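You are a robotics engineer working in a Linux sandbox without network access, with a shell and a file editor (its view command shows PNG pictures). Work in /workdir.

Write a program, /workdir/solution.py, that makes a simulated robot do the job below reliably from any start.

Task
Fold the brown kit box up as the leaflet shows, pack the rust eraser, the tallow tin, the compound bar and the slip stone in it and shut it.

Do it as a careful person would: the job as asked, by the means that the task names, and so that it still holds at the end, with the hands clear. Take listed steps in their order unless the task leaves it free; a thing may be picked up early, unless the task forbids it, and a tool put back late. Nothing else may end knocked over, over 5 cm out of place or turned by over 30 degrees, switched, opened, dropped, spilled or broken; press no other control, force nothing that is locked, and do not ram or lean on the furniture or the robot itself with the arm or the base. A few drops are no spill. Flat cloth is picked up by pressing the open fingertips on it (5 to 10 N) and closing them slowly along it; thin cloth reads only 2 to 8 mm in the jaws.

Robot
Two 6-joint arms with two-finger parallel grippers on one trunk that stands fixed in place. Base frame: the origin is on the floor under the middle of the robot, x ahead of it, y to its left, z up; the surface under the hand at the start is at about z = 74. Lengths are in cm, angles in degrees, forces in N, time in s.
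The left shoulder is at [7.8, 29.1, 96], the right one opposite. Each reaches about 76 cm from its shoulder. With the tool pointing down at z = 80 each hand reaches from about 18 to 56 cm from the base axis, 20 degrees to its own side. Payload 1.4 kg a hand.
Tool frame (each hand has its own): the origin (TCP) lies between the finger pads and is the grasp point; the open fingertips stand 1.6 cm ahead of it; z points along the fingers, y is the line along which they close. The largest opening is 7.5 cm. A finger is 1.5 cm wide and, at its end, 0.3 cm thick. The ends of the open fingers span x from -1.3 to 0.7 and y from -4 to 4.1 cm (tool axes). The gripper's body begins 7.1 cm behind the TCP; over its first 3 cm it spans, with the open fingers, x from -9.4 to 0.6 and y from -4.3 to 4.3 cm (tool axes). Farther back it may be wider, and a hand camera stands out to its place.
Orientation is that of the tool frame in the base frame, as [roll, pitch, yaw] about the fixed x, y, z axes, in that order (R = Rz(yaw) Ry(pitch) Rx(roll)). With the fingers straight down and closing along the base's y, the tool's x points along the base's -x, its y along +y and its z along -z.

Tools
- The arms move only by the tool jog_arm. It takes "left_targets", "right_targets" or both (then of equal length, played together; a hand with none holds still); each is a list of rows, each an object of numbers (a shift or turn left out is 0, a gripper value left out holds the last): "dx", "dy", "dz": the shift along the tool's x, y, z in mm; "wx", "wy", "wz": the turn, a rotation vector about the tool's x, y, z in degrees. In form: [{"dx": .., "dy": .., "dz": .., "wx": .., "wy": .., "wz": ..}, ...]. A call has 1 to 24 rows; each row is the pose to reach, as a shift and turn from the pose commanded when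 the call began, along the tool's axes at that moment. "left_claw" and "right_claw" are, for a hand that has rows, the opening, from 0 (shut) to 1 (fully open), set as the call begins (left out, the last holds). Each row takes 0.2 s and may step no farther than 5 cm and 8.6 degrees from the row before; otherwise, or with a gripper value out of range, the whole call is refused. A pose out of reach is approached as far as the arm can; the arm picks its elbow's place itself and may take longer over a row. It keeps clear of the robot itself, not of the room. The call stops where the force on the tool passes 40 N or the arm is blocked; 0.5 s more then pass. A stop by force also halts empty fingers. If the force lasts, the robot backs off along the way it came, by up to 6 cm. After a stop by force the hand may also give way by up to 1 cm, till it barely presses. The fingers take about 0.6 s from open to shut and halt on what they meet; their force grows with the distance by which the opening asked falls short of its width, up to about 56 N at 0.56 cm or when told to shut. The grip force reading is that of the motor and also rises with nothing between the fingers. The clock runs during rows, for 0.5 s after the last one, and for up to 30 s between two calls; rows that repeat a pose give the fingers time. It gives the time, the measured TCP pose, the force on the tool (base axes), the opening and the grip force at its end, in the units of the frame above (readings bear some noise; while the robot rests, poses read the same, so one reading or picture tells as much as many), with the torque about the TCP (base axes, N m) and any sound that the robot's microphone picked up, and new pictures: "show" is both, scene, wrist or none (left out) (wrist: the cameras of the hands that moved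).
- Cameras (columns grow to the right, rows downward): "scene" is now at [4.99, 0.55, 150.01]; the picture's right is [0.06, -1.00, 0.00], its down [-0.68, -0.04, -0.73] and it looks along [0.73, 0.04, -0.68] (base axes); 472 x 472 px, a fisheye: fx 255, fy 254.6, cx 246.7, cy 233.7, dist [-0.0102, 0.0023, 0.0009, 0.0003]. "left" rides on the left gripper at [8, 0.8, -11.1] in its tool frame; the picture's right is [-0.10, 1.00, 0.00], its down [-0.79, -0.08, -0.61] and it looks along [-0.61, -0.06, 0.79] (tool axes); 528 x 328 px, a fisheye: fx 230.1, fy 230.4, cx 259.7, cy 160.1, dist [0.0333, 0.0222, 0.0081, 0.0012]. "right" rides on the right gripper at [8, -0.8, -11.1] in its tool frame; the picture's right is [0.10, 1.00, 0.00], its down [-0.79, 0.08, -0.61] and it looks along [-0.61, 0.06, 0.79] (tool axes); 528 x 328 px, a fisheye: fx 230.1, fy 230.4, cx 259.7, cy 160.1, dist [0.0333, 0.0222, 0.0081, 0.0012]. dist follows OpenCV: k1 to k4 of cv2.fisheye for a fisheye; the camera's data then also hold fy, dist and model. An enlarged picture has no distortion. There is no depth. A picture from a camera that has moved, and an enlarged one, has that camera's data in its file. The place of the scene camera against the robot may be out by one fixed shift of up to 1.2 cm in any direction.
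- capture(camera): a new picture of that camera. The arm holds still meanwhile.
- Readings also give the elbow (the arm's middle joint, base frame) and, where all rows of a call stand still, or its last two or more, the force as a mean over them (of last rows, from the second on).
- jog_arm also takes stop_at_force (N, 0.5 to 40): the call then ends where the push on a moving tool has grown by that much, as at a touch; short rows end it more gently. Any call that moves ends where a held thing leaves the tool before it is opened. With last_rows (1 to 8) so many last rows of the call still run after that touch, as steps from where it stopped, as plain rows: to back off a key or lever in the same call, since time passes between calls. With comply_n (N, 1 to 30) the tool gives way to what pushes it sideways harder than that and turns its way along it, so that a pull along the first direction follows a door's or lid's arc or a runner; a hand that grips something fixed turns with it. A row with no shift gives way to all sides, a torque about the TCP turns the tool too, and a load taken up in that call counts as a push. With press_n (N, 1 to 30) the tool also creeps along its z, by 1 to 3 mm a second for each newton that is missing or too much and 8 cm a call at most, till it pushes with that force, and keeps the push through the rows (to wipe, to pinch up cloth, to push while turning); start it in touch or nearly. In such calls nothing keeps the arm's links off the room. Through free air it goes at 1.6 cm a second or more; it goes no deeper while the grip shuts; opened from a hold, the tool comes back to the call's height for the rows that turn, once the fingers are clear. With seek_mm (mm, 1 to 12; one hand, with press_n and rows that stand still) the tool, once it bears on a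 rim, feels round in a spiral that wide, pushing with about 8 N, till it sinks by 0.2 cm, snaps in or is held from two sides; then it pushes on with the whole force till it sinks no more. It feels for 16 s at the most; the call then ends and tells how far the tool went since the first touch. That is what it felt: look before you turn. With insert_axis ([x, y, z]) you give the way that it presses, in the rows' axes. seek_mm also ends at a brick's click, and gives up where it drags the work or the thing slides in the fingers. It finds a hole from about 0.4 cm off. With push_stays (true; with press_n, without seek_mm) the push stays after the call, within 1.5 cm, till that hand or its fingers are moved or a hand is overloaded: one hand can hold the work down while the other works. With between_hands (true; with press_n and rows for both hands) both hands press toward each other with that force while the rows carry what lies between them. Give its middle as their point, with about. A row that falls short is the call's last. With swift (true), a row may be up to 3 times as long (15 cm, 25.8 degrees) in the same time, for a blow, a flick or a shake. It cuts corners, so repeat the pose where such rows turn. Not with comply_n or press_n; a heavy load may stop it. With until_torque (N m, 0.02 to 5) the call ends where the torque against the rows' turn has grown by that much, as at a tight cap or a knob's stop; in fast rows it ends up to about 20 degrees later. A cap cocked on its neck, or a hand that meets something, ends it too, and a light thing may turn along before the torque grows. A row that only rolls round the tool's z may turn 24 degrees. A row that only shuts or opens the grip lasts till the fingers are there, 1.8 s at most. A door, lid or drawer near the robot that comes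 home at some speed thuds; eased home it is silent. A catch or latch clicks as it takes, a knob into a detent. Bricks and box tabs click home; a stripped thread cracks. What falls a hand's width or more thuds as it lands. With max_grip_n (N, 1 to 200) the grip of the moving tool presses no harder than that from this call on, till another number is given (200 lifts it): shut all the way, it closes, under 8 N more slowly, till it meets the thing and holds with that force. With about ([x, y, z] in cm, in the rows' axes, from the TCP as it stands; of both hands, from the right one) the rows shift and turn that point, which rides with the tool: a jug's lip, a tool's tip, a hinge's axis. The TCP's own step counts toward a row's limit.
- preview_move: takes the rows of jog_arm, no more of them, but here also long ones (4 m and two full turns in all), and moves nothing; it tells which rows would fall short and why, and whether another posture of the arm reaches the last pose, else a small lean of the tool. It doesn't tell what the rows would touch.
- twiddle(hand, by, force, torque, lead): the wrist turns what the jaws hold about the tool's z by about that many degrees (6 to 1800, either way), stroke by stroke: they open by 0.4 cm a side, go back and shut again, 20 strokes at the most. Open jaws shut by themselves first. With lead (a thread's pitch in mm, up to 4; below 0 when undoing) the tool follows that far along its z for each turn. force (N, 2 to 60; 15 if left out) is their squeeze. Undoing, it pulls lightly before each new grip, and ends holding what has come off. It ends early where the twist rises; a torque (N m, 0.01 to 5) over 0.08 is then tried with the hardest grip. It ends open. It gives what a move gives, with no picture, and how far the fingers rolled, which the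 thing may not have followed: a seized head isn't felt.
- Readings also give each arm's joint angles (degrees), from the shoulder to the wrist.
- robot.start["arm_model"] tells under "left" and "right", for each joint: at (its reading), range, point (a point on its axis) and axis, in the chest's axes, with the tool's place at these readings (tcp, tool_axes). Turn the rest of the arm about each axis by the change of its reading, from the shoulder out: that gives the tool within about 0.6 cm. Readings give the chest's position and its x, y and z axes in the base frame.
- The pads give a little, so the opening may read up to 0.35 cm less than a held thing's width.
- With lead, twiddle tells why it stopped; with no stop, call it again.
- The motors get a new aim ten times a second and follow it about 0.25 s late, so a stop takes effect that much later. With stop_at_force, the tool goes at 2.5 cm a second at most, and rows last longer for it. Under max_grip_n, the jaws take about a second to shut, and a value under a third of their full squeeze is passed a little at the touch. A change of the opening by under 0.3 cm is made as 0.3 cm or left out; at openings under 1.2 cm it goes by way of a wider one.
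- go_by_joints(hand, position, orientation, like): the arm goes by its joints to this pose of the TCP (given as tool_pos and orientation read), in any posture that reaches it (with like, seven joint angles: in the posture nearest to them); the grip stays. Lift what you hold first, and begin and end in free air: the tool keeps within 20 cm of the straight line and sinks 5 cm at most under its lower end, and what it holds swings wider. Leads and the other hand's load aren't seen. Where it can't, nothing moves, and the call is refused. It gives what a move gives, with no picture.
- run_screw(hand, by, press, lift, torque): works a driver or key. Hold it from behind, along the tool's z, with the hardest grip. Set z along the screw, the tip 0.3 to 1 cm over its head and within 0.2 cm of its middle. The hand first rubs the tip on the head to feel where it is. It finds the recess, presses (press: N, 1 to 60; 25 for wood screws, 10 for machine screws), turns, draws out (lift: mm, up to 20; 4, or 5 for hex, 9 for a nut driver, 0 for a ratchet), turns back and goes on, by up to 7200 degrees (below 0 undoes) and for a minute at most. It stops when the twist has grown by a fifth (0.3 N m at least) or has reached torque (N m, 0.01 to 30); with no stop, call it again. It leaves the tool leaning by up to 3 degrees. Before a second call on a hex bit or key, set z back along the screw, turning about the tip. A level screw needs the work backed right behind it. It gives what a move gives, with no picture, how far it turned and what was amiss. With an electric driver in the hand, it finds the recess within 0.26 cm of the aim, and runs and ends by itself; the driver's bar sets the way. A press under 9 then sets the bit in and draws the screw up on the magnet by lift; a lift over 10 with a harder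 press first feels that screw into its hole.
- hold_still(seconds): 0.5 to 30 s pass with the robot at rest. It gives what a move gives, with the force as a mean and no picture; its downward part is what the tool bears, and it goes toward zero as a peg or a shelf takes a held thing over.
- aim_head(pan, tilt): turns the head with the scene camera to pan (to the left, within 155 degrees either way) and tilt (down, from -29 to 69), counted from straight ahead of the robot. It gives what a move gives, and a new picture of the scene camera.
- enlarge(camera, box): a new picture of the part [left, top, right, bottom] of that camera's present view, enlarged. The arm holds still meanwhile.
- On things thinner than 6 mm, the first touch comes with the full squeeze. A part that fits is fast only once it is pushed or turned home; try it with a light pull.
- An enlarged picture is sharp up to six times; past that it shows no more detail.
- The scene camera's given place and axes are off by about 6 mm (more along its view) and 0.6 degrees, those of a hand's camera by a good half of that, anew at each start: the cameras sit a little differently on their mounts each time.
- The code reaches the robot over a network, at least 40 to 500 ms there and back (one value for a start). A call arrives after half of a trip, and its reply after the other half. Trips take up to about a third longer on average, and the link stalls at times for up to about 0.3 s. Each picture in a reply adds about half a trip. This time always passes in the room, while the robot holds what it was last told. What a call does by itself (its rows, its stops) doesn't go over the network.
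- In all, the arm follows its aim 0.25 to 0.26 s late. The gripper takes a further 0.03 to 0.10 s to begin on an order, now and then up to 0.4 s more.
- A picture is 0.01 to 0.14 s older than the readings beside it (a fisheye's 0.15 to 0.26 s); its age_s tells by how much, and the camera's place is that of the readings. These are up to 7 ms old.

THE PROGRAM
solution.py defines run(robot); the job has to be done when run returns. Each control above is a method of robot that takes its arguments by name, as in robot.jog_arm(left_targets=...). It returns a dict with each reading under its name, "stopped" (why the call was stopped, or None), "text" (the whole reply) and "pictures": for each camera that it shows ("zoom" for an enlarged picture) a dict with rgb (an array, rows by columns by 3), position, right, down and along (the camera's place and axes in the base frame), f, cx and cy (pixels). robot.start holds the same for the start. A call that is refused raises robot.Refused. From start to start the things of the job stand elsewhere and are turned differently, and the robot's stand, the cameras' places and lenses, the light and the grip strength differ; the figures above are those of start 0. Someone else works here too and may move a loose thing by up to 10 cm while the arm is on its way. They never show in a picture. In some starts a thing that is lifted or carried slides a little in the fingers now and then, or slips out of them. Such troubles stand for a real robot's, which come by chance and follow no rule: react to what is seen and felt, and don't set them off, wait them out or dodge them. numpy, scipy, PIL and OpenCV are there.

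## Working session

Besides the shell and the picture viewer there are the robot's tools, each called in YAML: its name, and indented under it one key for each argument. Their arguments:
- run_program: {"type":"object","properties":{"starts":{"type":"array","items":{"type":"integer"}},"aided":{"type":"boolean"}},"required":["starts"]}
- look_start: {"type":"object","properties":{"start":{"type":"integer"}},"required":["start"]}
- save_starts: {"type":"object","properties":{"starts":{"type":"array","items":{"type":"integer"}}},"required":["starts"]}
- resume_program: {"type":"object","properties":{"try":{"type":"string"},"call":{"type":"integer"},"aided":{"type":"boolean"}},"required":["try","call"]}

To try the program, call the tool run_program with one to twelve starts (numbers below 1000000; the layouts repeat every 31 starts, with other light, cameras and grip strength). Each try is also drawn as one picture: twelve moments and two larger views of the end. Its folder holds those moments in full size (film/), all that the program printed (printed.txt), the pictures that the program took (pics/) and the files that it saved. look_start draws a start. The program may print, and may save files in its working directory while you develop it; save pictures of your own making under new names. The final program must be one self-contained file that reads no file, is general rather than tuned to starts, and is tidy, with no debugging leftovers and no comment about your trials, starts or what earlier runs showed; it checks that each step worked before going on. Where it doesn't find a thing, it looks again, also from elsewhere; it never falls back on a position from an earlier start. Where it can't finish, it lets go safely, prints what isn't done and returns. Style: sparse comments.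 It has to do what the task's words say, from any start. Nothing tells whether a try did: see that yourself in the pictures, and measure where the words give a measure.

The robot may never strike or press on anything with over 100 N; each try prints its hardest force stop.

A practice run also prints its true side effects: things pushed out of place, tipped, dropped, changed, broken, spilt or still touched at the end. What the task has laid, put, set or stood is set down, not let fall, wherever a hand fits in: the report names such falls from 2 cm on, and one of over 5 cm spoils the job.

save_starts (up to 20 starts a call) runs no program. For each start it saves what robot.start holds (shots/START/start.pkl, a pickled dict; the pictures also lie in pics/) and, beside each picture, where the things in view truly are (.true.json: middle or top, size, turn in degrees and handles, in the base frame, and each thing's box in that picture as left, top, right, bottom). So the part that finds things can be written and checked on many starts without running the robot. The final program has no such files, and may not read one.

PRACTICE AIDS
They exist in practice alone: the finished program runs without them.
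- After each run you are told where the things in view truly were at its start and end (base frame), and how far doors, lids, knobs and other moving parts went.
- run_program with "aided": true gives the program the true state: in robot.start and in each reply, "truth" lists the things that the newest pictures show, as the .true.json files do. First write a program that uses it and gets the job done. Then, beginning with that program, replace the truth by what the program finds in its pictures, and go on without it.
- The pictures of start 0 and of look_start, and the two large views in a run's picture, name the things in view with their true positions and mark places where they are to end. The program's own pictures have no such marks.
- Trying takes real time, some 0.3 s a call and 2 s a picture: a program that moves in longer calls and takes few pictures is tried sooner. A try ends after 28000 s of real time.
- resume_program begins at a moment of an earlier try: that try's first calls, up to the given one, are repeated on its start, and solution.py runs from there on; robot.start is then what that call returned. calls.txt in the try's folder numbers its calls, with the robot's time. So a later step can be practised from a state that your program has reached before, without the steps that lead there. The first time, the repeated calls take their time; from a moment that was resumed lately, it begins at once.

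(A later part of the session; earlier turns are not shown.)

```bash
cd /workdir && sed -n 420,800p solution.py
```

```text
    def moved(x):
        return pose[0] + (x * freedom)[:3], spin((x * freedom)[3:]) @ pose[1]

    def misses(x):
        t, R = moved(x)
        return np.r_[((view.project(points @ R.T + t) - pixels) * normals).sum(1), x]

    for reach in reaches:
        points, pixels, normals = match(view, moved(x), angles, reach)
        x = least_squares(misses, x, loss='soft_l1', f_scale=max(0.5, reach / 6), max_nfev=12).x
    return moved(x), int((np.abs(misses(x)[:-6]) < 0.4 * reaches[-1]).sum())


def search(view, angles):
    """Rough poses of the box, the likeliest first."""
    pixels = view.project(grid(-25, 115, -85, 85, 1))
    brown = (sample(view.card, pixels) > 0.75).astype(np.float32)
    evidence = brown - sample(view.table, pixels)
    found = []
    for yaw in range(0, 360, 4):
        points = outline((vec(40, 40, 0), turn(UP, yaw)), angles)[0]
        shape = fill(np.zeros((81, 81), np.uint8), points[:, 1::-1] + points[:, 2:] * (0, 0.55))
        shape = 2 * np.float32(shape) - cv2.dilate(shape, np.ones((7, 7)))
        _, score, _, (j, i) = cv2.minMaxLoc(cv2.matchTemplate(evidence, shape, cv2.TM_CCORR))
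        found.append((score, lying(i + 15, j - 45, wrap(yaw, 180), 1 if abs(wrap(yaw)) < 90 else -1)))
    return [pose for _, pose in sorted(found, key=lambda f: -f[0])[:6]]


class Gauge:
    """Measures the creases' angles in a view, by the box's silhouette and the dark flutes along its cut rims."""

    def __init__(self, view, pose):
        self.view = view
        self.scale = scale = norm(view.project(pose[0] + (0, 1, 0)) - view.project(pose[0]))
        self.card = np.where(binary_fill_holes(view.card > 0.5) & ~view.table, np.maximum(view.card, view.card < 0.5), view.card)
        self.brown = (2 * self.card - 1) / scale ** 2
        dots = np.sqrt(np.maximum(cv2.cornerMinEigenVal(view.light, 3), 0))
        dots = cv2.GaussianBlur(dots, (0, 0), 0.13 * scale)
        inside = dots[view.card > 0.8]
        floor, peak = np.percentile(inside, (70, 99)) if inside.size else (0, 1)
        self.rims = np.clip((dots - floor) / max(peak - floor, floor), 0, 1) / scale / 255

    def likeness(self, pose, angles):
        points, _, faces = outline(pose, angles)
        pixels, lines = np.int32(self.view.project(points) * 16), np.zeros(self.brown.shape, np.uint8)
        cv2.polylines(lines, [pixels[part] for part in PARTS.values()], True, 255, 1, cv2.LINE_AA, 4)
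        return float((self.brown * silhouette(self.view, points, faces) + self.rims * lines).sum())

    def scan(self, pose, angles, name, span, step, most):
        now = angles.get(name, 0)
        tries = np.unique(np.clip(now + np.arange(-span, span + 1, step), 0, min(most, 125 if name[0] in ('ear', 'wing') else 100)))
        angles[name] = max(tries, key=lambda a: self.likeness(pose, {**angles, name: a}) - 0.01 * abs(a - now))

    def slide(self, pose, angles, step):
        """Moves the box to where it fits better."""
        best = self.likeness(pose, angles)
        for _ in range(12):
            tries = [(pose[0] + (x, y, 0), turn(UP, 4 * yaw) @ pose[1]) for x, y, yaw in step * np.r_[np.eye(3), -np.eye(3)]]
            score, better = max(((self.likeness(p, angles), p) for p in tries), key=lambda t: t[0])
            if score <= best:
                break
            best, pose = score, better
        return pose

    def fit(self, pose, angles, names, widest, moved):
        """The box's pose, its angles with the named ones measured, and their likeness."""
        start, angles = angles, dict(angles)
        for step, span, pitch in ((1 if moved else 0.01, 120, 5), (0.3, 20, 2.5), (0, 4, 1)):
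            pose = self.slide(pose, angles, step) if step else align(self.view, pose, angles, vec(1, 1, 0, 0, 0, 2), (5, 3, 2))[0]
            for name in names:
                self.scan(pose, angles, name, span, pitch, start.get(name, 0) + widest)
        pose = align(self.view, pose, angles, vec(1, 1, 0, 0, 0, 2), (4, 2))[0]
        return pose, angles, self.likeness(pose, angles)

    def agreement(self, pose, angles):
        """The share of the silhouette that is card, less the share of a band round it that is."""
        mask = silhouette(self.view, *outline(pose, angles)[::2]) > 0
        gap = cv2.distanceTransform(np.uint8(~mask), cv2.DIST_L2, 3) / self.scale
        card = self.card > 0.5
        return card[mask].mean() - card[(gap > 0.3) & (gap < 1.5)].mean() if mask.any() else 0


def fingertips(views, hand):
    """The open fingers' ends, as points of the tool and as pixels."""
    light, found = np.percentile([np.exp(v.light) for v in views], 80, axis=0), []
    for s in (-1, 1):
        point = vec(0.5, 3.77 * s, 1.6)
        at, back = (views[0].project(hand[0] + hand[1] @ p) for p in (point, point - (0, -0.5 * s, 2)))
        ahead = unit(at - back)
        pixels = at + grid(-20, 16, -18, 18, 0.25)[..., :2] @ np.array([ahead, (-ahead[1], ahead[0])])
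        patch = sample(light, pixels)
        dark = patch < (np.percentile(patch, 3) + np.median(patch[-20:])) / 2
        labels = cv2.connectedComponents(np.uint8(dark))[1]
        if dark[0].any():
            finger = labels == np.bincount(labels[0][dark[0]]).argmax()
            end = np.flatnonzero(finger.any(1))[-1]
            if 8 < end < len(patch) - 8:
                found.append((point, pixels[end][finger[end - 8:end + 1].any(0)].mean(0)))
    return found


def calibrate(arm, shots, blank, needed):
    """Finds the arm's errors and its camera's from shots (joints, reading, picture) of the flat blank."""
    views = [View(picture) for _, _, picture in shots]
    tips, hand = fingertips(views, shots[0][1]), shots[0][1]
    sights = []
    for (q, reading, _), view in zip(shots, views):
        guess = compose(compose(reading, invert(compose(arm.true.fk(q)[:2], arm.mount))), blank)
        starts = [compose((reading[0] - spin(w) @ reading[0], spin(w)), guess) for w in 4 * np.r_[[NONE], np.eye(3), -np.eye(3)]]
        pose, count = max((align(view, s, {}, np.full(6, 8), (20, 12, 6, 3, 1.5)) for s in starts), key=lambda f: f[1])
        if count > 60:
            sights.append((q, compose(compose(blank, invert(pose)), reading)))
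    scale = np.repeat([0.8, 2.5, 1.0, 0.8, 0.4, 0.3], 3)
    lens = hand[1].T @ (views[0].origin - hand[0])

    def model(x):
        x = x * scale
        return arm.told.bent(x), (lens + x[12:15] - spin(x[15:]) @ lens, spin(x[15:]))

    def misses(x):
        chain, mount = model(x)
        out = [x]
        for q, (p, R) in sights:
            c, Rc = compose(chain.fk(q)[:2], mount)
            out += [(c + Rc @ TIP - p - R @ TIP) / 0.12, rotvec(Rc @ R.T) / 0.3]
        t, R = compose(hand, invert(mount))
        return np.concatenate(out + [(views[0].project(t + R @ point) - pixel) / 0.6 for point, pixel in tips])

    fit = least_squares(misses, np.zeros(18), loss='soft_l1', max_nfev=15)
    good = np.abs(fit.fun[18:18 + 6 * len(sights)]).reshape(-1, 6).max(1, initial=0) < 3.5
    if good.sum() >= needed:
        arm.true, arm.mount = model(fit.x)
    return good.sum()


def spans(low, high):
    ends = np.linspace(low, high, int((high - low) / 28) + 2)
    return zip(ends, ends[1:])


class Thing:
    """One of the things to pack: a block with a white band round its middle, or the round tin."""

    def __init__(self, name, size, *looks):
        """looks: for each way that it may show, the range of its colour and the share of it that has to be seen."""
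        self.name, self.size, self.looks, self.round = name, vec(*size), looks, size[0] == size[1]
        self.place, self.yaw = None, 0

    def pattern(self, yaw, slant, pitch):
        """Its coloured part and its band (the tin's surroundings) as seen from above, its foot displaced by slant."""
        n = int(6.5 / pitch)
        image = np.zeros((8 * n + 4,) * 2, np.uint8)
        length, width = self.size[:2] / 2
        if self.round:
            circle = np.array([sincos(a) for a in range(0, 360, 15)]) * width
            parts = [(1.8 * circle, 2), (1.3 * circle, 0), (0.88 * circle, 1)]
        else:
            corners = np.array([(1, 1), (1, -1), (-1, -1), (-1, 1)]) * (length, width)
            parts = [(corners, 1), (corners * (0.47, 1), 2)]
        for depth in [0] if self.round else np.linspace(1, 0, 6):
            for corners, kind in parts:
                points = (corners @ turn(UP, yaw)[:2, :2].T + depth * slant) / pitch * 4 + 4 * n + 1.5
                cv2.fillConvexPoly(image, np.int32(points[:, ::-1] * 16), kind, shift=4)
        return [cv2.resize(np.float32(image == k), (2 * n + 1,) * 2, interpolation=cv2.INTER_AREA) for k in (1, 2)]

    def scan(self, view, low, high, x0, x1, y0, y1, pitch, yaws):
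        """Its best fit in that part of the table: (share of it that is seen, place, yaw)."""
        n = int(6.5 / pitch)
        points = grid(x0 - n * pitch, x1 + (n + 1) * pitch, y0 - n * pitch, y1 + (n + 1) * pitch, pitch, TABLE + self.size[2])
        pixels = view.project(points)
        colour = np.dstack([view.hue, view.light])
        own = sample(((colour > low) & (colour < high)).all(-1), pixels)
        white = (norm(view.hue - (0.1, -0.04)) < 0.085) & (view.light > -0.05)
        ground = (norm(view.hue) < 0.055) & (view.light < 0.3) | (norm(view.hue - (0.26, 0.19)) < 0.08)
        white, ground = sample(white, pixels), sample(ground, pixels)
        ray = view.origin - vec((x0 + x1) / 2, (y0 + y1) / 2, TABLE)
        best = -1, None, 0
        for yaw in yaws[:1] if self.round else yaws:
            ends, band = self.pattern(yaw, np.clip(ray[:2] / ray[2] * self.size[2], -3, 3), pitch)
            score = cv2.matchTemplate(own - np.maximum(ground + white / 2 - own, 0), ends, cv2.TM_CCORR) / ends.sum()
            if self.round:
                score -= cv2.matchTemplate(own, band, cv2.TM_CCORR) / band.sum()
            else:
                middle = cv2.matchTemplate(white - ground - own / 2, band, cv2.TM_CCORR) / band.sum()
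                score = (score + middle + np.minimum(score, middle)) / 3
            _, top, _, (j, i) = cv2.minMaxLoc(score)
            if top > best[0]:
                best = top, points[i + n, j + n] * (1, 1, 0) + TABLE * UP, yaw
        return best

    def find(self, possible, *sights):
        """Looks for it in each (view, (x0, x1, y0, y1)); tells whether it is seen at a possible place."""
        for low, high, needed in self.looks:
            rough = [(*self.scan(view, low, high, *xs, *ys, 0.4, range(0, 180, 15)), view)
                     for view, region in sights for xs in spans(*region[:2]) for ys in spans(*region[2:])]
            rough = sorted((fit for fit in rough if possible(fit[1])), key=lambda fit: -fit[0])[:3]
            fits = [self.scan(view, low, high, x - 1.2, x + 1.2, y - 1.2, y + 1.2, 0.1, np.arange(yaw - 21, yaw + 22, 3))
                    for _, (x, y, _), yaw, view in rough]
            score, place, yaw = max(fits, key=lambda fit: fit[0], default=(0, None, 0))
            if score > needed:
                self.place, self.yaw = place, yaw
                return True
        return False


def make_things():
    return [Thing('rust eraser', (6.4, 4, 2), ((-0.05, -0.4, -1.5), (0.16, -0.07, 0.2), 0.35)),
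            Thing('tallow tin', (5.2, 5.2, 2), ((-3, -3, -3), (-0.15, -0.35, 3), 0.35), ((0.04, -0.16, -0.3), (0.2, 0, 1), 0.75)),
            Thing('compound bar', (6.6, 3, 2), ((-3, 0.08, -3), (-0.14, 3, 3), 0.35)),
            Thing('slip stone', (7, 2.6, 1.8), ((0.37, 0.1, -3), (3, 3, 3), 0.35))]


class Hands(Body):
    """Simple things that a hand does."""

    def __init__(self, robot):
        super().__init__(robot)
        self.box, self.angles = Box(lying(45, 0, 0)), {}

    def box_points(self):
        return outline(self.box.pose, self.angles)[0]

    def go(self, arm, p, R, pt=TIP, claw=None, over=10):
        """Up, across and down to p; tells whether it got there."""
        here, z = arm.aim[0] + arm.aim[1] @ pt, TABLE + over
        self.move({arm: [(np.maximum(here, (-99, -99, z)), arm.aim[1]), (np.maximum(p, (-99, -99, z)), R), (p, R)]},
                  pt=pt, claw=claw, step=4.5)
        return norm(arm.tip(pt) - p) < 3

    def touch(self, arm, p, R, force=4, pt=TIP, claw=0, over=9):
        """Sets the fingertip down on p, and tells where it came to rest."""
        low = 0.75 * abs(R[2, 0]) * UP
        self.go(arm, p + low + 2 * UP, R, pt, claw, over)
        self.move({arm: [(p + low + 0.3 * UP, R), (p + low, R, -force * UP)]}, step=0.45, pt=pt)
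        return arm.tip(pt)

    def hold(self, arm, p, R, force, over=9):
        self.touch(arm, p, R, over=over)
        for _ in range(5):
            if self.move({arm: [(arm.tip(), R, force)]}):
                return

    def leave(self, arm, up=10, aside=NONE, pt=TIP):
        p, R = arm.tip(pt), arm.aim[1]
        self.move({arm: [(p, R, arm.aim[2] * 0.2), (p + UP, R), (p + up * UP + aside, R)]}, pt=pt)

    def headroom(self, start, end):
        """How high over the table a hand has to pass the box on a straight way."""
        points, way = self.box_points() - start * (1, 1, 0), (end - start)[:2]
        along = np.clip(points[:, :2] @ way / max(way @ way, 1e-9), 0, 1)
        return points[norm(points[:, :2] - along[:, None] * way) < 9, 2].max(initial=TABLE + WALL) - TABLE + 3.5

    def park(self, *arms, wide=False):
        ways = {}
        for arm in arms or self.arms:
            s, here, end = arm.side, arm.aim[0] + arm.aim[1] @ TIP, vec(30, 37 * arm.side, TABLE + 24)
            ways[arm], z = [(end, frame(-UP, vec(-1, 0, 0)))], TABLE + max(self.headroom(here, end), 16)
            if here[2] < z - 1:
                ways[arm].insert(0, (vec(*here[:2], z), arm.aim[1]))
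            if wide:
                ways[arm].append((vec(14, 53 * s, TABLE + 24), frame(vec(0, 0.3 * s, -1), vec(-0.4, -s, 0))))
        ways = {arm: w for arm, w in ways.items() if norm(w[-1][0] - arm.tip()) > 3}
        if ways:
            self.move(ways, step=4.8)

    def wait(self, seconds):
        self.call('hold_still', seconds=seconds)

    def wrist_view(self, arm):
        picture = self.call('capture', camera=arm.name)['pictures'][arm.name]
        return View(picture, compose(compose((arm.p, arm.R), arm.mount), invert(arm.reading)))


class Eyes(Hands):
    """What is known of the table, the box and the things."""

    def __init__(self, robot):
        super().__init__(robot)
        self.things, self.fix = make_things(), (NONE, np.eye(3))

    def zoom(self, points):
        pixels = self.scene.project(points)
        low, high = pixels.min(0), pixels.max(0)
        half = min(max((high - low).max() / 2 + 14, 40), 230)
        middle = np.clip((low + high) / 2, half, np.array(self.scene.light.shape[::-1]) - half)
        box = np.r_[middle - half, middle + half].astype(int).tolist()
        return View(self.call('enlarge', camera='scene', box=box)['pictures']['zoom'], self.fix)

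    def overview(self):
        self.park(wide=True)
        return self.zoom(np.array([(x, y, TABLE) for x in (25, 70) for y in (-42, 42)]))

    def first_look(self):
        """Finds the blank, and sets the scene camera right by it."""
        self.park(wide=True)
        picture = self.call('aim_head', pan=0, tilt=58)['pictures']['scene']
        self.scene = View(picture)
        self.box = Box(self.seek(self.overview()))
        view = self.zoom(self.box_points())
        pose, _ = align(view, self.box.pose, {}, vec(3, 3, 1.2, 0.5, 0.5, 4), (10, 5, 3, 1.5))
        self.box = Box(lying(*pose[0][:2], bearing(pose[1][:, 0]), self.box.lid))
        self.fix = compose(self.box.pose, invert(pose))
        self.scene = View(picture, self.fix)
        self.front, self.back = self.arms[::-self.box.lid]
        self.map_table()

    def seek(self, view):
        pose, count = max((align(view, p, self.angles, vec(5, 5, 0, 0, 0, 8), (8, 5, 3, 1.5))
                           for p in search(view, self.angles)), key=lambda f: f[1])
        if count < 30:
            raise Failed('the box is not found')
        return pose

    def footprint(self, pose):
        """The cells of the map that the box covers in this pose."""
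        return fill(np.zeros(self.cells.shape[:2], np.uint8), 2 * (outline(pose, self.angles)[0] - self.cells[0, 0])[:, 1::-1])

    def map_table(self):
        """The table's free top, its front edge, and how far from the robot the leaflet stands."""
        self.cells = grid(10, 100, -75, 75, 0.5)
        x, y = self.cells[:, 0, 0], self.cells[0, :, 1]
        green = sample(self.scene.table & (self.scene.light > -0.45), self.scene.project(self.cells)) > 0.5
        green = cv2.morphologyEx(np.uint8(green), cv2.MORPH_OPEN, np.ones((3, 3)))
        self.edge = np.percentile(x[green.argmax(0)][green.any(0) & (y > -40) & (y < 55)], 30)
        free = green | cv2.dilate(self.footprint(self.box.pose), np.ones((5, 5)))
        free[x < self.edge] = 0
        filled = cv2.morphologyEx(free, cv2.MORPH_CLOSE, cv2.getStructuringElement(cv2.MORPH_ELLIPSE, (21, 21)))
        self.top, self.free = cv2.dilate(filled, np.ones((7, 7))), np.where(np.abs(y) < 54, filled, free)
        self.leaflet = x[((filled[:, np.abs(y) < 26] == 0).sum(1) > 6) & (x > self.edge + 25)].min(initial=100)

    def cell(self, p):
        return tuple(np.clip(np.round((p - self.cells[0, 0])[:2] * 2).astype(int), 0, np.array(self.cells.shape[:2]) - 1))

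    def on_table(self, p):
        return self.top[self.cell(p)]

    def calibrate_arms(self, needed):
        """The hands' cameras look at the flat blank from several postures."""
        x, y, _ = self.box(0, 7, 0)
        B = Box(lying(min(np.clip(x, 37, 46), self.leaflet - 18), np.clip(y, -8, 8), 0))
        shots = {arm: [] for arm in self.arms}
        self.park()
        for posture, side, out, u, v, z in ((B.square, 5, 10, 0, 16, 14), (B.square, 12, 25, 7, 19, 10),
                                            (B.square, 42, 5, 0, 13, 8), (B.square, 0, -5, -5, 13, 8),
                                            (B.lean, 10, 3, -3, 20, 11), (B.lean, 32, -3, 6, 10, 8),
                                            (B.lean, 32, 10, -8, 10, 8)):
            self.move({arm: [(B(u, arm.side * v, z), posture(arm, side, out))] * 4 for arm in self.arms},
                      claw=1, step=4.5, show='wrist')
            for arm in self.arms:
                shots[arm].append((arm.q, arm.reading, self.reply['pictures'][arm.name]))
        good = [calibrate(arm, shots[arm], self.box.pose, needed) for arm in self.arms]
        for arm in self.arms:
            arm.read(self.reply)
            arm.settle()
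        return good

    def look(self, *names, guesses=({},), span=120):
        """Finds the box anew, with the hands out of the way, and measures the named creases."""
        self.park()
        names += ('back',) * (self.angles.get('back', 0) > 0 and 'back' not in names)
        for attempt in range(4):
            last = self.box.pose
            view = self.zoom(self.box_points())
            gauge = Gauge(view, last)
            fits = [gauge.fit(last, {**self.angles, **guess}, names, span, moved) for guess in guesses for moved in (False, True)]
            pose, angles, _ = max(fits, key=lambda f: f[2])
            self.box, agreement = Box(pose), gauge.agreement(pose, angles)
            if agreement > 0.75 and norm(pose[0] - last[0]) < 3 or attempt == 3 and agreement > 0.55:
                self.angles = angles
                return
            if agreement <= 0.75 and attempt < 3:
                self.park(wide=True)
                if attempt == 1:
                    self.box = Box(self.seek(self.overview()))
        raise Failed('the box is not found as it should be')


def around(place):
    return np.repeat(place[:2], 2) + (-13, 13, -13, 13)
```

```bash
cd /workdir && sed -n 800,1170p solution.py
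```

```text
def swung(R, angle):
    """The tool's axes turned about the vertical by angle, or by half a turn more: with the camera toward the robot."""
    return min((turn(UP, angle + k) @ R for k in (0, 180)), key=lambda R: R[0, 0])


class Carrier(Eyes):
    """Moves the things, and the box as a whole."""

    load = None

    def find_things(self, things):
        self.park(wide=True)
        for bands in (((-64, 0), (0, 58)), ((-64, -25), (-25, 20), (20, 64))):
            regions = [(max(self.edge, 15), 82, *band) for band in bands]
            sights = [(self.zoom(np.array([(x, y, TABLE) for x in r[:2] for y in r[2:]])), r) for r in regions]
            things = [t for t in things if not t.find(self.on_table, *sights)]
            if not things:
                return
        for thing in things:
            places = [thing.place, self.box.middle] + [vec(x, y, TABLE) for y in (35, -35, 10, -10) for x in (35, 55)]
            if not any(thing.find(self.on_table, self.peer(place)) for place in places if place is not None):
                raise Failed('the %s is not found' % thing.name)

    def peer(self, place):
        """Looks at a place with a hand's camera; tells the view and the region that it shows."""
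        arm = self.arm_for(place)
        self.park()
        out = (place - arm.true.points[0]) * (1, 1, 0)
        p = place - unit(out) * max(norm(out) - 50, 0) + vec(-2, 0, 14)
        self.go(arm, p, frame(vec(max(norm(out) - 45, 0) / 30, 0, -1), vec(-1, 0, 0)), claw=1, over=self.headroom(arm.tip(), p))
        return self.wrist_view(arm), around(place)

    def arm_for(self, place):
        return self.left if place[1] > 0 else self.right

    def grasp_for(self, arm, thing, *goal):
        """The most upright grasp in which the arm reaches the thing and its goal (place, yaw): (tool axes, width, tilt)."""
        def reached(place, R):
            return all(norm(arm.true.ik(place + z * UP - R @ TIP, R, vec(0, 50, 60, 50, 90, 0), TIP, 1.1 * SPARE)[1:]) < 1
                       for z in (0.5, 6))

        radial = bearing(thing.place - arm.true.points[0])
        choices = [(tilt + 3 * abs(roll) + 1.5 * abs(skew) + across, tilt, roll, skew, across)
                   for tilt in (0, 15, 30, 42, 50) for roll in (0, -12, 12, -20, 20) for skew in (0, -12, 12, -24, 24)
                   for across in ((0, 90) if thing.size[0] < JAW - 0.8 and not skew else (0,))]
        for _, tilt, roll, skew, across in sorted(choices):
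            yaw = radial + skew + (0 if thing.round else wrap(thing.yaw + across - radial, 180))
            R = turn(UP, yaw) @ turn((1, 0, 0), roll) @ turn((0, 1, 0), -tilt) @ frame(-UP, vec(-1, 0, 0))
            if reached(thing.place, R) and (not goal or reached(goal[0], swung(R, goal[1] - yaw + across))):
                return R, thing.size[0 if across else 1], max(tilt, 2 * abs(roll), across / 2)
        if goal:
            return self.grasp_for(arm, thing)
        raise Failed('the %s is out of reach' % thing.name)

    def pick(self, arm, thing, *goal):
        """Takes the thing and lifts it; tells whether it is held."""
        self.park()
        for _ in range(3):
            R, last = self.grasp_for(arm, thing, *goal)[0], thing.place
            self.go(arm, last + 5 * UP - 4 * R[:, 2], R, claw=1, over=self.headroom(arm.tip(), last))
            if not thing.find(self.on_table, (self.wrist_view(arm), around(last))):
                return False
            if norm(thing.place - last) < 2.5:
                break
        R, width, _ = self.grasp_for(arm, thing, *goal)
        on_card = cv2.dilate(self.footprint(self.box.pose), np.ones((5, 5)))[self.cell(thing.place)]
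        p = thing.place + (0.35 + CARD * on_card + 0.75 * abs(R[2, 0]) + (width / 2 + 1.2) * abs(R[2, 1])) * UP
        claw = min(1, (width + 3) / JAW)
        self.move({arm: [(p + 3.5 * UP, R)] * 2}, claw=claw, step=1.5)
        miss = p + 3.5 * UP - arm.tip()
        self.move({arm: [(p + miss * (0.6, 0.6, 0), R)] * 2}, step=0.7)
        self.move({arm: [(arm.aim[0] + R @ TIP, R)] * 7}, claw=0, max_grip_n=GRIP)
        thing.held = compose(invert((arm.p, arm.R)), (thing.place, turn(UP, thing.yaw)))
        self.move({arm: [(p + 3 * UP, R)]}, step=1)
        if 1.2 < arm.width < claw * JAW - 0.4:
            self.load = arm, thing
            return True
        self.move({arm: [(p + 3 * UP, R)] * 2 + [(p + 8 * UP, R)]}, claw=1)
        return False

    def put(self, arm, thing, place, yaw):
        """Sets the held thing down, its long side (or the jaws' normal) along yaw; tells whether it got there."""
        pt, grip = thing.held[0], arm.aim[1]
        axis = np.cross(grip[:, 1], UP) if thing.round else grip @ thing.held[1][:, 0]
        R = swung(grip, yaw - bearing(axis))
        for _ in range(3):
            if (self.go(arm, place + 8 * UP, R, pt, over=self.headroom(arm.tip(), place)) and arm.width > 1.2
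                    and self.move({arm: [(place + 2.5 * UP, R)] * 2}, pt=pt, step=1.5)):
                aim = place + np.clip(place - arm.tip(pt), -1, 1) * (0.7, 0.7, 0)
                self.move({arm: [(aim + 0.2 * UP, R), (aim, R, -4 * UP)]}, pt=pt, step=0.4)
            self.wait(0.5)
            here, held = arm.tip(pt), arm.width > 1.2
            if not held or here[2] < place[2] + 2.3:
                break
        else:
            raise Failed('the %s could not be set down' % thing.name)
        self.move({arm: [(here, R)] * 4 + [(here + 7.5 * held * UP, R)]}, pt=pt, step=1.5,
                  claw=min(1, (arm.width + 1.2) / JAW), max_grip_n=200)
        self.load = None
        if held:
            thing.place, thing.yaw = here * (1, 1, 0) + TABLE * UP, yaw
        return held

    def carry(self, thing, target):
        """Brings the thing to target(arm), which gives (place, yaw), or else finds it again; tells which."""
        arm = self.arm_for(thing.place)
        goal = target(arm)
        if self.pick(arm, thing, *goal) and self.put(arm, thing, *goal):
            return True
        self.look()
        self.find_things([thing])
        return False

    def make_room(self, things, *stations):
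        """Sets aside what lies on the box or in its way to these places (x, y), and what is hard to reach."""
        B = self.box
        swept = self.footprint(B.pose)
        for x, y in stations:
            for k in np.linspace(0, 1, 6):
                swept |= self.footprint(lying(*(B.middle[:2] + k * (vec(x, y) - B.middle[:2])), B.yaw * (1 - k), B.lid))
            B = Box(lying(x, y, 0, B.lid))
        room, margin = (cv2.distanceTransform(m, cv2.DIST_L2, 5) / 2 for m in (1 - swept, self.free))

        def spot(arm):
            tilt = self.grasp_for(arm, thing)[2]
            out = (self.cells - arm.true.points[0])[..., :2]
            apart = np.min([norm(self.cells - t.place) for t in self.things if t is not thing], 0)
            cost = (3 * np.maximum(9.5 - room, 0) ** 2 + 30 * np.maximum(5.5 - margin, 0) ** 2
                    + 5 * np.maximum(10 - apart, 0) ** 2 + 5 * np.maximum(24 - self.cells[..., 0], 0) ** 2
                    + np.maximum(np.abs(norm(out) - 37 - tilt / 8) - 9 + tilt / 10, 0) ** 2
                    + 3 * np.maximum(arm.side * self.cells[..., 1] - 50, 0) ** 2 + 0.2 * norm(self.cells - thing.place))
            i = np.unravel_index(np.where(arm.side * self.cells[..., 1] > 5, cost, 1e9).argmin(), cost.shape)
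            return self.cells[i], bearing(out[i])

        for _ in range(10):
            awkward = [t for t in things if room[self.cell(t.place)] < 6.5 or self.grasp_for(self.arm_for(t.place), t)[2] > 20]
            if not awkward:
                return
            thing = max(awkward, key=lambda t: room[self.cell(t.place)])
            if self.carry(thing, spot):
                things = [t for t in things if t is not thing]
        raise Failed('the %s could not be set aside' % thing.name)

    def drag(self, goals, R):
        """Drags the fingertips to their goals, harder where they lag; one that is only a pivot presses lightly."""
        far = {arm: norm(goal - arm.tip()) for arm, goal in goals.items()}
        press = {arm: 2.5 + 7.5 * far[arm] / max(far.values()) for arm in goals}
        pull = {arm: press[arm] / 3 for arm in goals}
        for _ in range(int(max(far.values()) / 1.5) + 6):
            start = {arm: arm.tip() for arm in goals}
            steps = {arm: (goals[arm] - start[arm]) * (1, 1, 0) for arm in goals}
            most = max(map(norm, steps.values()))
            if most < 0.35:
                return
            steps = {arm: step * min(1, 2 / most) for arm, step in steps.items()}
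            self.move({arm: [(start[arm] + step, R[arm], pull[arm] * step / max(norm(step), 0.6) - press[arm] * UP)]
                       for arm, step in steps.items()}, step=1)
            for arm, step in steps.items():
                pull[arm] = np.clip(pull[arm] + norm(step) - (arm.tip() - start[arm]) @ unit(step), 0.5, 8)

    def shift(self, x, y, spots):
        """Slides the box to (x, y), square to the robot, with a fingertip pressed on each of two spots (v)."""
        for attempt in range(12):
            B, goal = self.box, Box(lying(x, y, 0, self.box.lid))
            if norm(goal.middle - B.middle) < 0.8 + 0.12 * attempt and abs(B.yaw) < 2.5 + 0.35 * attempt:
                return
            ends = {}
            for arm, v in zip((self.front, self.back), spots):
                options = [np.array([S(u, v + dv, CARD) for S in (B, goal)]) for u in np.arange(-6, 6.1, 1.5) for dv in (-2, 0, 2)]
                ends[arm] = min(options, key=lambda e: 9 * max(self.edge + 3 - e[:, 0].min(), 0) + max(e[:, 0].max() - 52, 0)
                                + 0.1 * norm(e[0] - B(0, v, 0)))
            R = {arm: goal.lean(arm, 15, np.clip(e[:, 0].max() - 35, 0, 22)) for arm, e in ends.items()}
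            self.move({arm: [(e[0] + 12 * UP, R[arm]), (e[0] + 2 * UP, R[arm])] for arm, e in ends.items()}, claw=0, step=4.5)
            self.move({arm: [(e[0] + 0.5 * UP, R[arm]), (e[0] + 0.2 * UP, R[arm], -7 * UP)] for arm, e in ends.items()}, step=0.5)
            self.drag({arm: arm.tip() + (norm(b - a) + 0.4) * unit(b - a) for arm, (a, b) in ends.items()}, R)
            self.move({arm: [(arm.tip(), R[arm], -3 * UP), (arm.tip() + UP, R[arm]), (arm.tip() + 10 * UP, R[arm])] for arm in ends})
            self.box = goal
            self.look()
        if norm(goal.middle - self.box.middle) > 3 or abs(self.box.yaw) > 8:
            raise Failed('the box could not be slid into place')


def round_about(hinge, out, angle, radius, push=0, lag=0, up=UP):
    """A point on the circle round a crease, from out toward up, and a push along the circle."""
    (s, c), (sp, cp) = sincos(angle), sincos(angle + lag)
    return hinge + radius * (out * c + up * s), push * (up * cp - out * sp)


class Folder(Carrier):
    """Folds the creases. s is 1 for the far side of the box and -1 for the near one, e 1 for its back, -1 for its front."""

    def clamp(self, arm, s, v, force=0):
        """Takes a standing side wall between the jaws, and presses it on the table."""
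        B = self.box
        R = B.lean(arm, 32, 8 if B(s * SIDE, v, 0)[0] > 53 else -4 * s)
        self.go(arm, B(s * (SIDE + 0.2), v, 1.8), R, claw=0.6)
        self.move({arm: [(B(s * SIDE, v, 1.5), R)] * 3}, claw=0)
        if force:
            self.move({arm: [(arm.tip(), R, -3 * UP), (arm.tip() - 0.5 * UP, R, -force * UP)]}, step=1.5)

    def unclamp(self, arm):
        p, R = arm.tip(), arm.aim[1]
        self.move({arm: [(p, R)]})
        self.move({arm: [(p, R)] * 2 + [(p + 9 * UP, R)]}, claw=0.6)

    def tilt(self, arm, holder, hinge, out, top, force):
        """Breaks a crease: the holder keeps its panel down while the arm tips the clamped box up, and back."""
        start, R = arm.tip(), arm.aim[1]

        def tipped(angle, share=1):
            Q = turn(np.cross(UP, out), angle)
            return hinge + Q @ (start - hinge), Q @ R, Q @ UP * min(angle / 4, force) * share

        self.move({arm: [tipped(a) for a in (4, 8, 12, 20, top)]}, step=1.5)
        self.wait(2)
        self.move({arm: [tipped(20, 0.4), tipped(10, 0)]}, step=1.5)
        p, Rh = holder.tip(), holder.aim[1]
        self.move({holder: [(p, Rh, -2 * UP), (p + 3 * UP + out, Rh), (p + 10 * UP + out, Rh)],
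                   arm: [tipped(a, 0) for a in (10, 5, 0)]}, step=1.5)
        self.unclamp(arm)

    def catch(self, arm, rim, out, R, push):
        """Brings an open fingertip in along the table up against the card's rim; tells the tip and where it stopped."""
        gap = np.clip(rim[0] - 22.3, 0.9, 1.5)
        pt, start = finger(R, out), rim + gap * out
        if start[0] > self.edge + 1.2:
            start[2], down = self.touch(arm, start, R, 3, pt, claw=1)[2], -2.5 * UP
        else:
            start[2], down = TABLE + (-0.3 if rim[0] < self.edge - 0.1 else 0.75), NONE
            self.go(arm, start + 2 * UP, R, pt, claw=1)
            self.move({arm: [(start, R)] * 2}, pt=pt, step=0.5)
            start[2] -= np.clip(arm.tip(pt)[2] - start[2], -0.6, 0.6)
        self.move({arm: [(start, R, down), (start - gap * out, R, down - push * out)]}, pt=pt, step=0.6)
        return pt, arm.tip(pt)

    def swing(self, arm, hinge, out, R, pt, radius, top, moment, up=UP):
        """Pushes a panel on round its crease, a little at a time, and harder where it doesn't give."""
        last, most = -90, 4 * moment
        for _ in range(18):
            x, z = (arm.tip(pt) - hinge) @ np.c_[out, up]
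            angle = (np.degrees(np.arctan2(z, x)) + 90) % 360 - 90
            if angle > top - 4:
                break
            moment, last = min(moment * (1.15 if angle < last + 5 else 1), most), angle
            target = min(angle + 18, top)
            p, force = round_about(hinge, out, target, radius, moment / max(np.hypot(x, z), radius), angle + 10 - target, up)
            if not self.move({arm: [(p, R, force)] * 2}, pt=pt, step=1.5) and self.reply['stopped']:
                break

    def fold_over(self, arm, crease, out, length, R, top, seconds):
        """Lifts a panel by its rim, lays it over by top and lets it spring back."""
        hinge, radius, lean = crease + 0.5 * UP, 0.72 * length, 0.9 * (R[:, 2] @ out) / R[2, 2]
        pt, tip = self.catch(arm, crease + (length - 0.3) * out, out, R, 4)
        felt = (tip - crease) @ out + lean - length
        if felt > -1.5:
            rows = [round_about(hinge + (felt - lean) * out - 1.2 * UP, out, a, length, push, 60 - a)
                    for a, push in ((15, 7), (30, 7.5), (45, 6.5), (60, 6))]
            self.move({arm: [(p, R, force) for p, force in rows]}, pt=pt, step=1)
            hinge += min(felt, 1) / 2 * out
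        self.swing(arm, hinge, out, R, pt, radius, top, 17)
        self.wait(seconds)
        rows = [round_about(hinge, out, a, radius, 1.5) for a in (top - 5, (top + 85) / 2, 90)]
        self.move({arm: [(p, R, force) for p, force in rows] + [(hinge + 2.5 * out + z * UP, R) for z in (5, 10)]}, pt=pt, step=1.5)

    def fold_aside(self, arm, s, crease, length, top, seconds):
        """The same for a panel at the box's side; where it stands out over the table's edge, the finger leans well under it."""
        x = crease[0] + s * length
        R = self.box.lean(arm, 35, -s * (np.clip(3 * (x - 19.5), 13, 25) if x < self.edge else 13), 15 * s)
        self.fold_over(arm, crease, self.box.way(s, 0, 0), length, R, top, seconds)

    def break_far_side(self):
        """Holds the far side down and lifts the rest of the blank by its near rim."""
        B, arm, holder = self.box, self.front, self.back
        out = B.way(-1, 0, 0)
        self.hold(holder, B(11.3, 2, CARD), B.lean(holder, 34, 10), 3 * out - 15 * UP)
        R, length = B.lean(arm, 35, 13 if B.middle[0] > 39.5 else 6, -15), 2 * SIDE + WALL
        pt, tip = self.catch(arm, B(-SIDE - WALL, B.local(holder.tip())[1] - 1, 0), out, R, 5)

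        def lifted(angle, along, across):
            p, force = round_about(tip - length * out, out, angle, length, across)
            return p, R, force - along * unit(p - tip + length * out)

        self.move({arm: [lifted(0, 6, -2)] + [lifted(a, 6, min(0.3 + a / 8, 1.5)) for a in (2, 6, 12, 20, 28, 38)]}, pt=pt, step=1.5)
        self.wait(2)
        self.move({arm: [lifted(25, 4, 0.5), lifted(15, 2, 0), (lifted(15, 0, 0)[0] + 2.5 * out, R)]}, pt=pt, step=2)
        self.leave(holder)

    def break_near_side(self):
        B, arm, holder = self.box, self.front, self.back
        self.hold(holder, B(-11.2, 2, CARD), B.lean(holder, 34, np.clip(2 * (B.middle[0] - 39), -5, 8)), -15 * UP)
        self.clamp(arm, 1, -2)
        self.tilt(arm, holder, B(-SIDE, 0, 0), B.way(-1, 0, 0), 38, 2.5)

    def fold_side(self, s, top):
        B, arm, holder = self.box, self.front, self.back
        u = max(-3 * s, self.edge + 6 - B.middle[0])
        self.hold(holder, B(u, 4, CARD), B.lean(holder, 34, 10 if s > 0 else -7), B.way(3 * s, 0, -16))
        self.fold_aside(arm, s, B(s * SIDE, -3.5, 0), WALL, top, 8)
        self.leave(holder)
        self.angles.update({('ear', s, e): -15 for e in (-1, 1)})

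    def fold_ear(self, s, e):
        """Sweeps the ear round with one finger, then pinches it against its wall."""
        B, (arm, holder) = self.box, (self.front, self.back)[::-e]
        self.clamp(holder, s, -3.4 * e, 14)
        R = B.lean(arm, 30, 0, 10 * (s > 0))
        hinge, out, inward = B(s * (SIDE + 0.2), e * EAR, 2.5), B.way(0, e, 0), B.way(-s, 0, 0)
        pt = finger(R, inward, 5.7)
        self.go(arm, round_about(hinge, out, -68, 5, up=inward)[0], R, claw=0)
        self.move({arm: [(round_about(hinge, out, -20, 4.5, up=inward)[0], R)] * 2}, pt=pt, claw=5.7 / JAW, step=1.5)
        self.swing(arm, hinge, out, R, pt, 4, 130, 11, inward)
        R = B.lean(arm, 30)
        self.move({arm: [(B(s * (SIDE - 0.6), e * 5, 2.8), R)] * 6}, claw=1.2 / JAW, step=1)
        self.move({arm: [(B(s * (SIDE - 2), e * v, z), R) for v, z in ((5, 3.5), (7, 5.5), (8, 9))]}, claw=1, step=1)
        self.unclamp(holder)

    def break_front(self):
        B, arm, holder = self.box, self.back, self.front
        self.hold(holder, B(self.axis(), -10.5, CARD), B.lean(holder, 35), -15 * UP)
        self.clamp(arm, -1, 4)
        self.tilt(arm, holder, B(0, -END, 0), B.way(0, -1, 0), 34, 3)

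    def axis(self):
        """Where across the box it can be pressed on without tipping over the table's edge."""
        return max(0, self.edge + 7 - self.box.middle[0])

    def lift_front(self, arm):
        """Lifts the flat front wall by its rim; it stays up by a third."""
        B = self.box
        out, R = B.way(0, -1, 0), B.square(arm, 25)
        pt = finger(R, out)
        start = self.touch(arm, B(0, -22, 0), R, 2, pt, claw=1)
        hinge = B(0, -END, start[2] - TABLE)
        rows = [round_about(hinge - 1.2 * UP, out, a, 10.6, 3.5, max(55 - a, 0)) for a in range(15, 76, 10)]
        self.move({arm: [(start, R, -UP), (hinge + 10.9 * out, R, -2 * out - UP)] + [(p, R, force) for p, force in rows]},
                  pt=pt, step=1.5)
        self.move({arm: [(p, R) for p, _ in rows[-2:-5:-1]] + [(B(0, -22, 8), R), (B(0, -22, 13), R)]}, pt=pt)

    def roll_front(self, arm):
        """Stands the front wall up and rolls the inner wall over the ears, pushing near the creases so that both fold."""
        B = self.box
        out, R = B.way(0, -1, 0), B.square(arm, 35)
        pt = finger(R, -out) - 0.3 * R.T @ out
        low = [(B(0, v, z), B.square(arm, 27)) for v, z in ((-21.5, 7), (-21.5, 4.1), (-16.2, 4.1))]
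        rows = [round_about(B(0, -END, 0.5), out, a, 8.3, push) for a, push in ((45, 1.5), (60, 2.5), (75, 3), (90, 3.5))]
        self.go(arm, *low[0], pt, claw=1, over=13)
        if not self.move({arm: low + [(p, R, force) for p, force in rows]}, pt=pt, step=1.2):
            self.leave(arm, aside=3 * out)
            return False
        for angle, v in ((100, -8.4), (120, -8.4), (150, -8.6), (170, -9)):
            p, force = round_about(B(0, v, 6), out, angle, 2.8, 9)
            self.move({arm: [(p, R, force)] * 2}, pt=pt, step=1)
        return True

    def gather_front(self, arm, stages):
        """One finger keeps the front wall upright while the other closes on the inner wall."""
        B = self.box
        for width, side, down in stages:
            R = B.square(arm, side)
            pt = finger(R, B.way(0, -1, 0), width)
            self.move({arm: [(B(0, -9.3, 3), R, B.way(0, 2.5, -down))] * 2}, pt=pt, claw=width / JAW, step=1)

    def pinch_front(self, arm):
        """Squeezes the inner wall's tabs along the floor to their slots; as the grip eases, a push draws them in."""
        B = self.box
        R = B.square(arm, 0)
        for width in (2.2, 2.6, 2.6, 3):
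            self.move({arm: [(B(0, -8.2, 1.7), R, -4 * UP)] * 4}, claw=width / JAW, step=1, max_grip_n=200)
            for _ in range(2):
```

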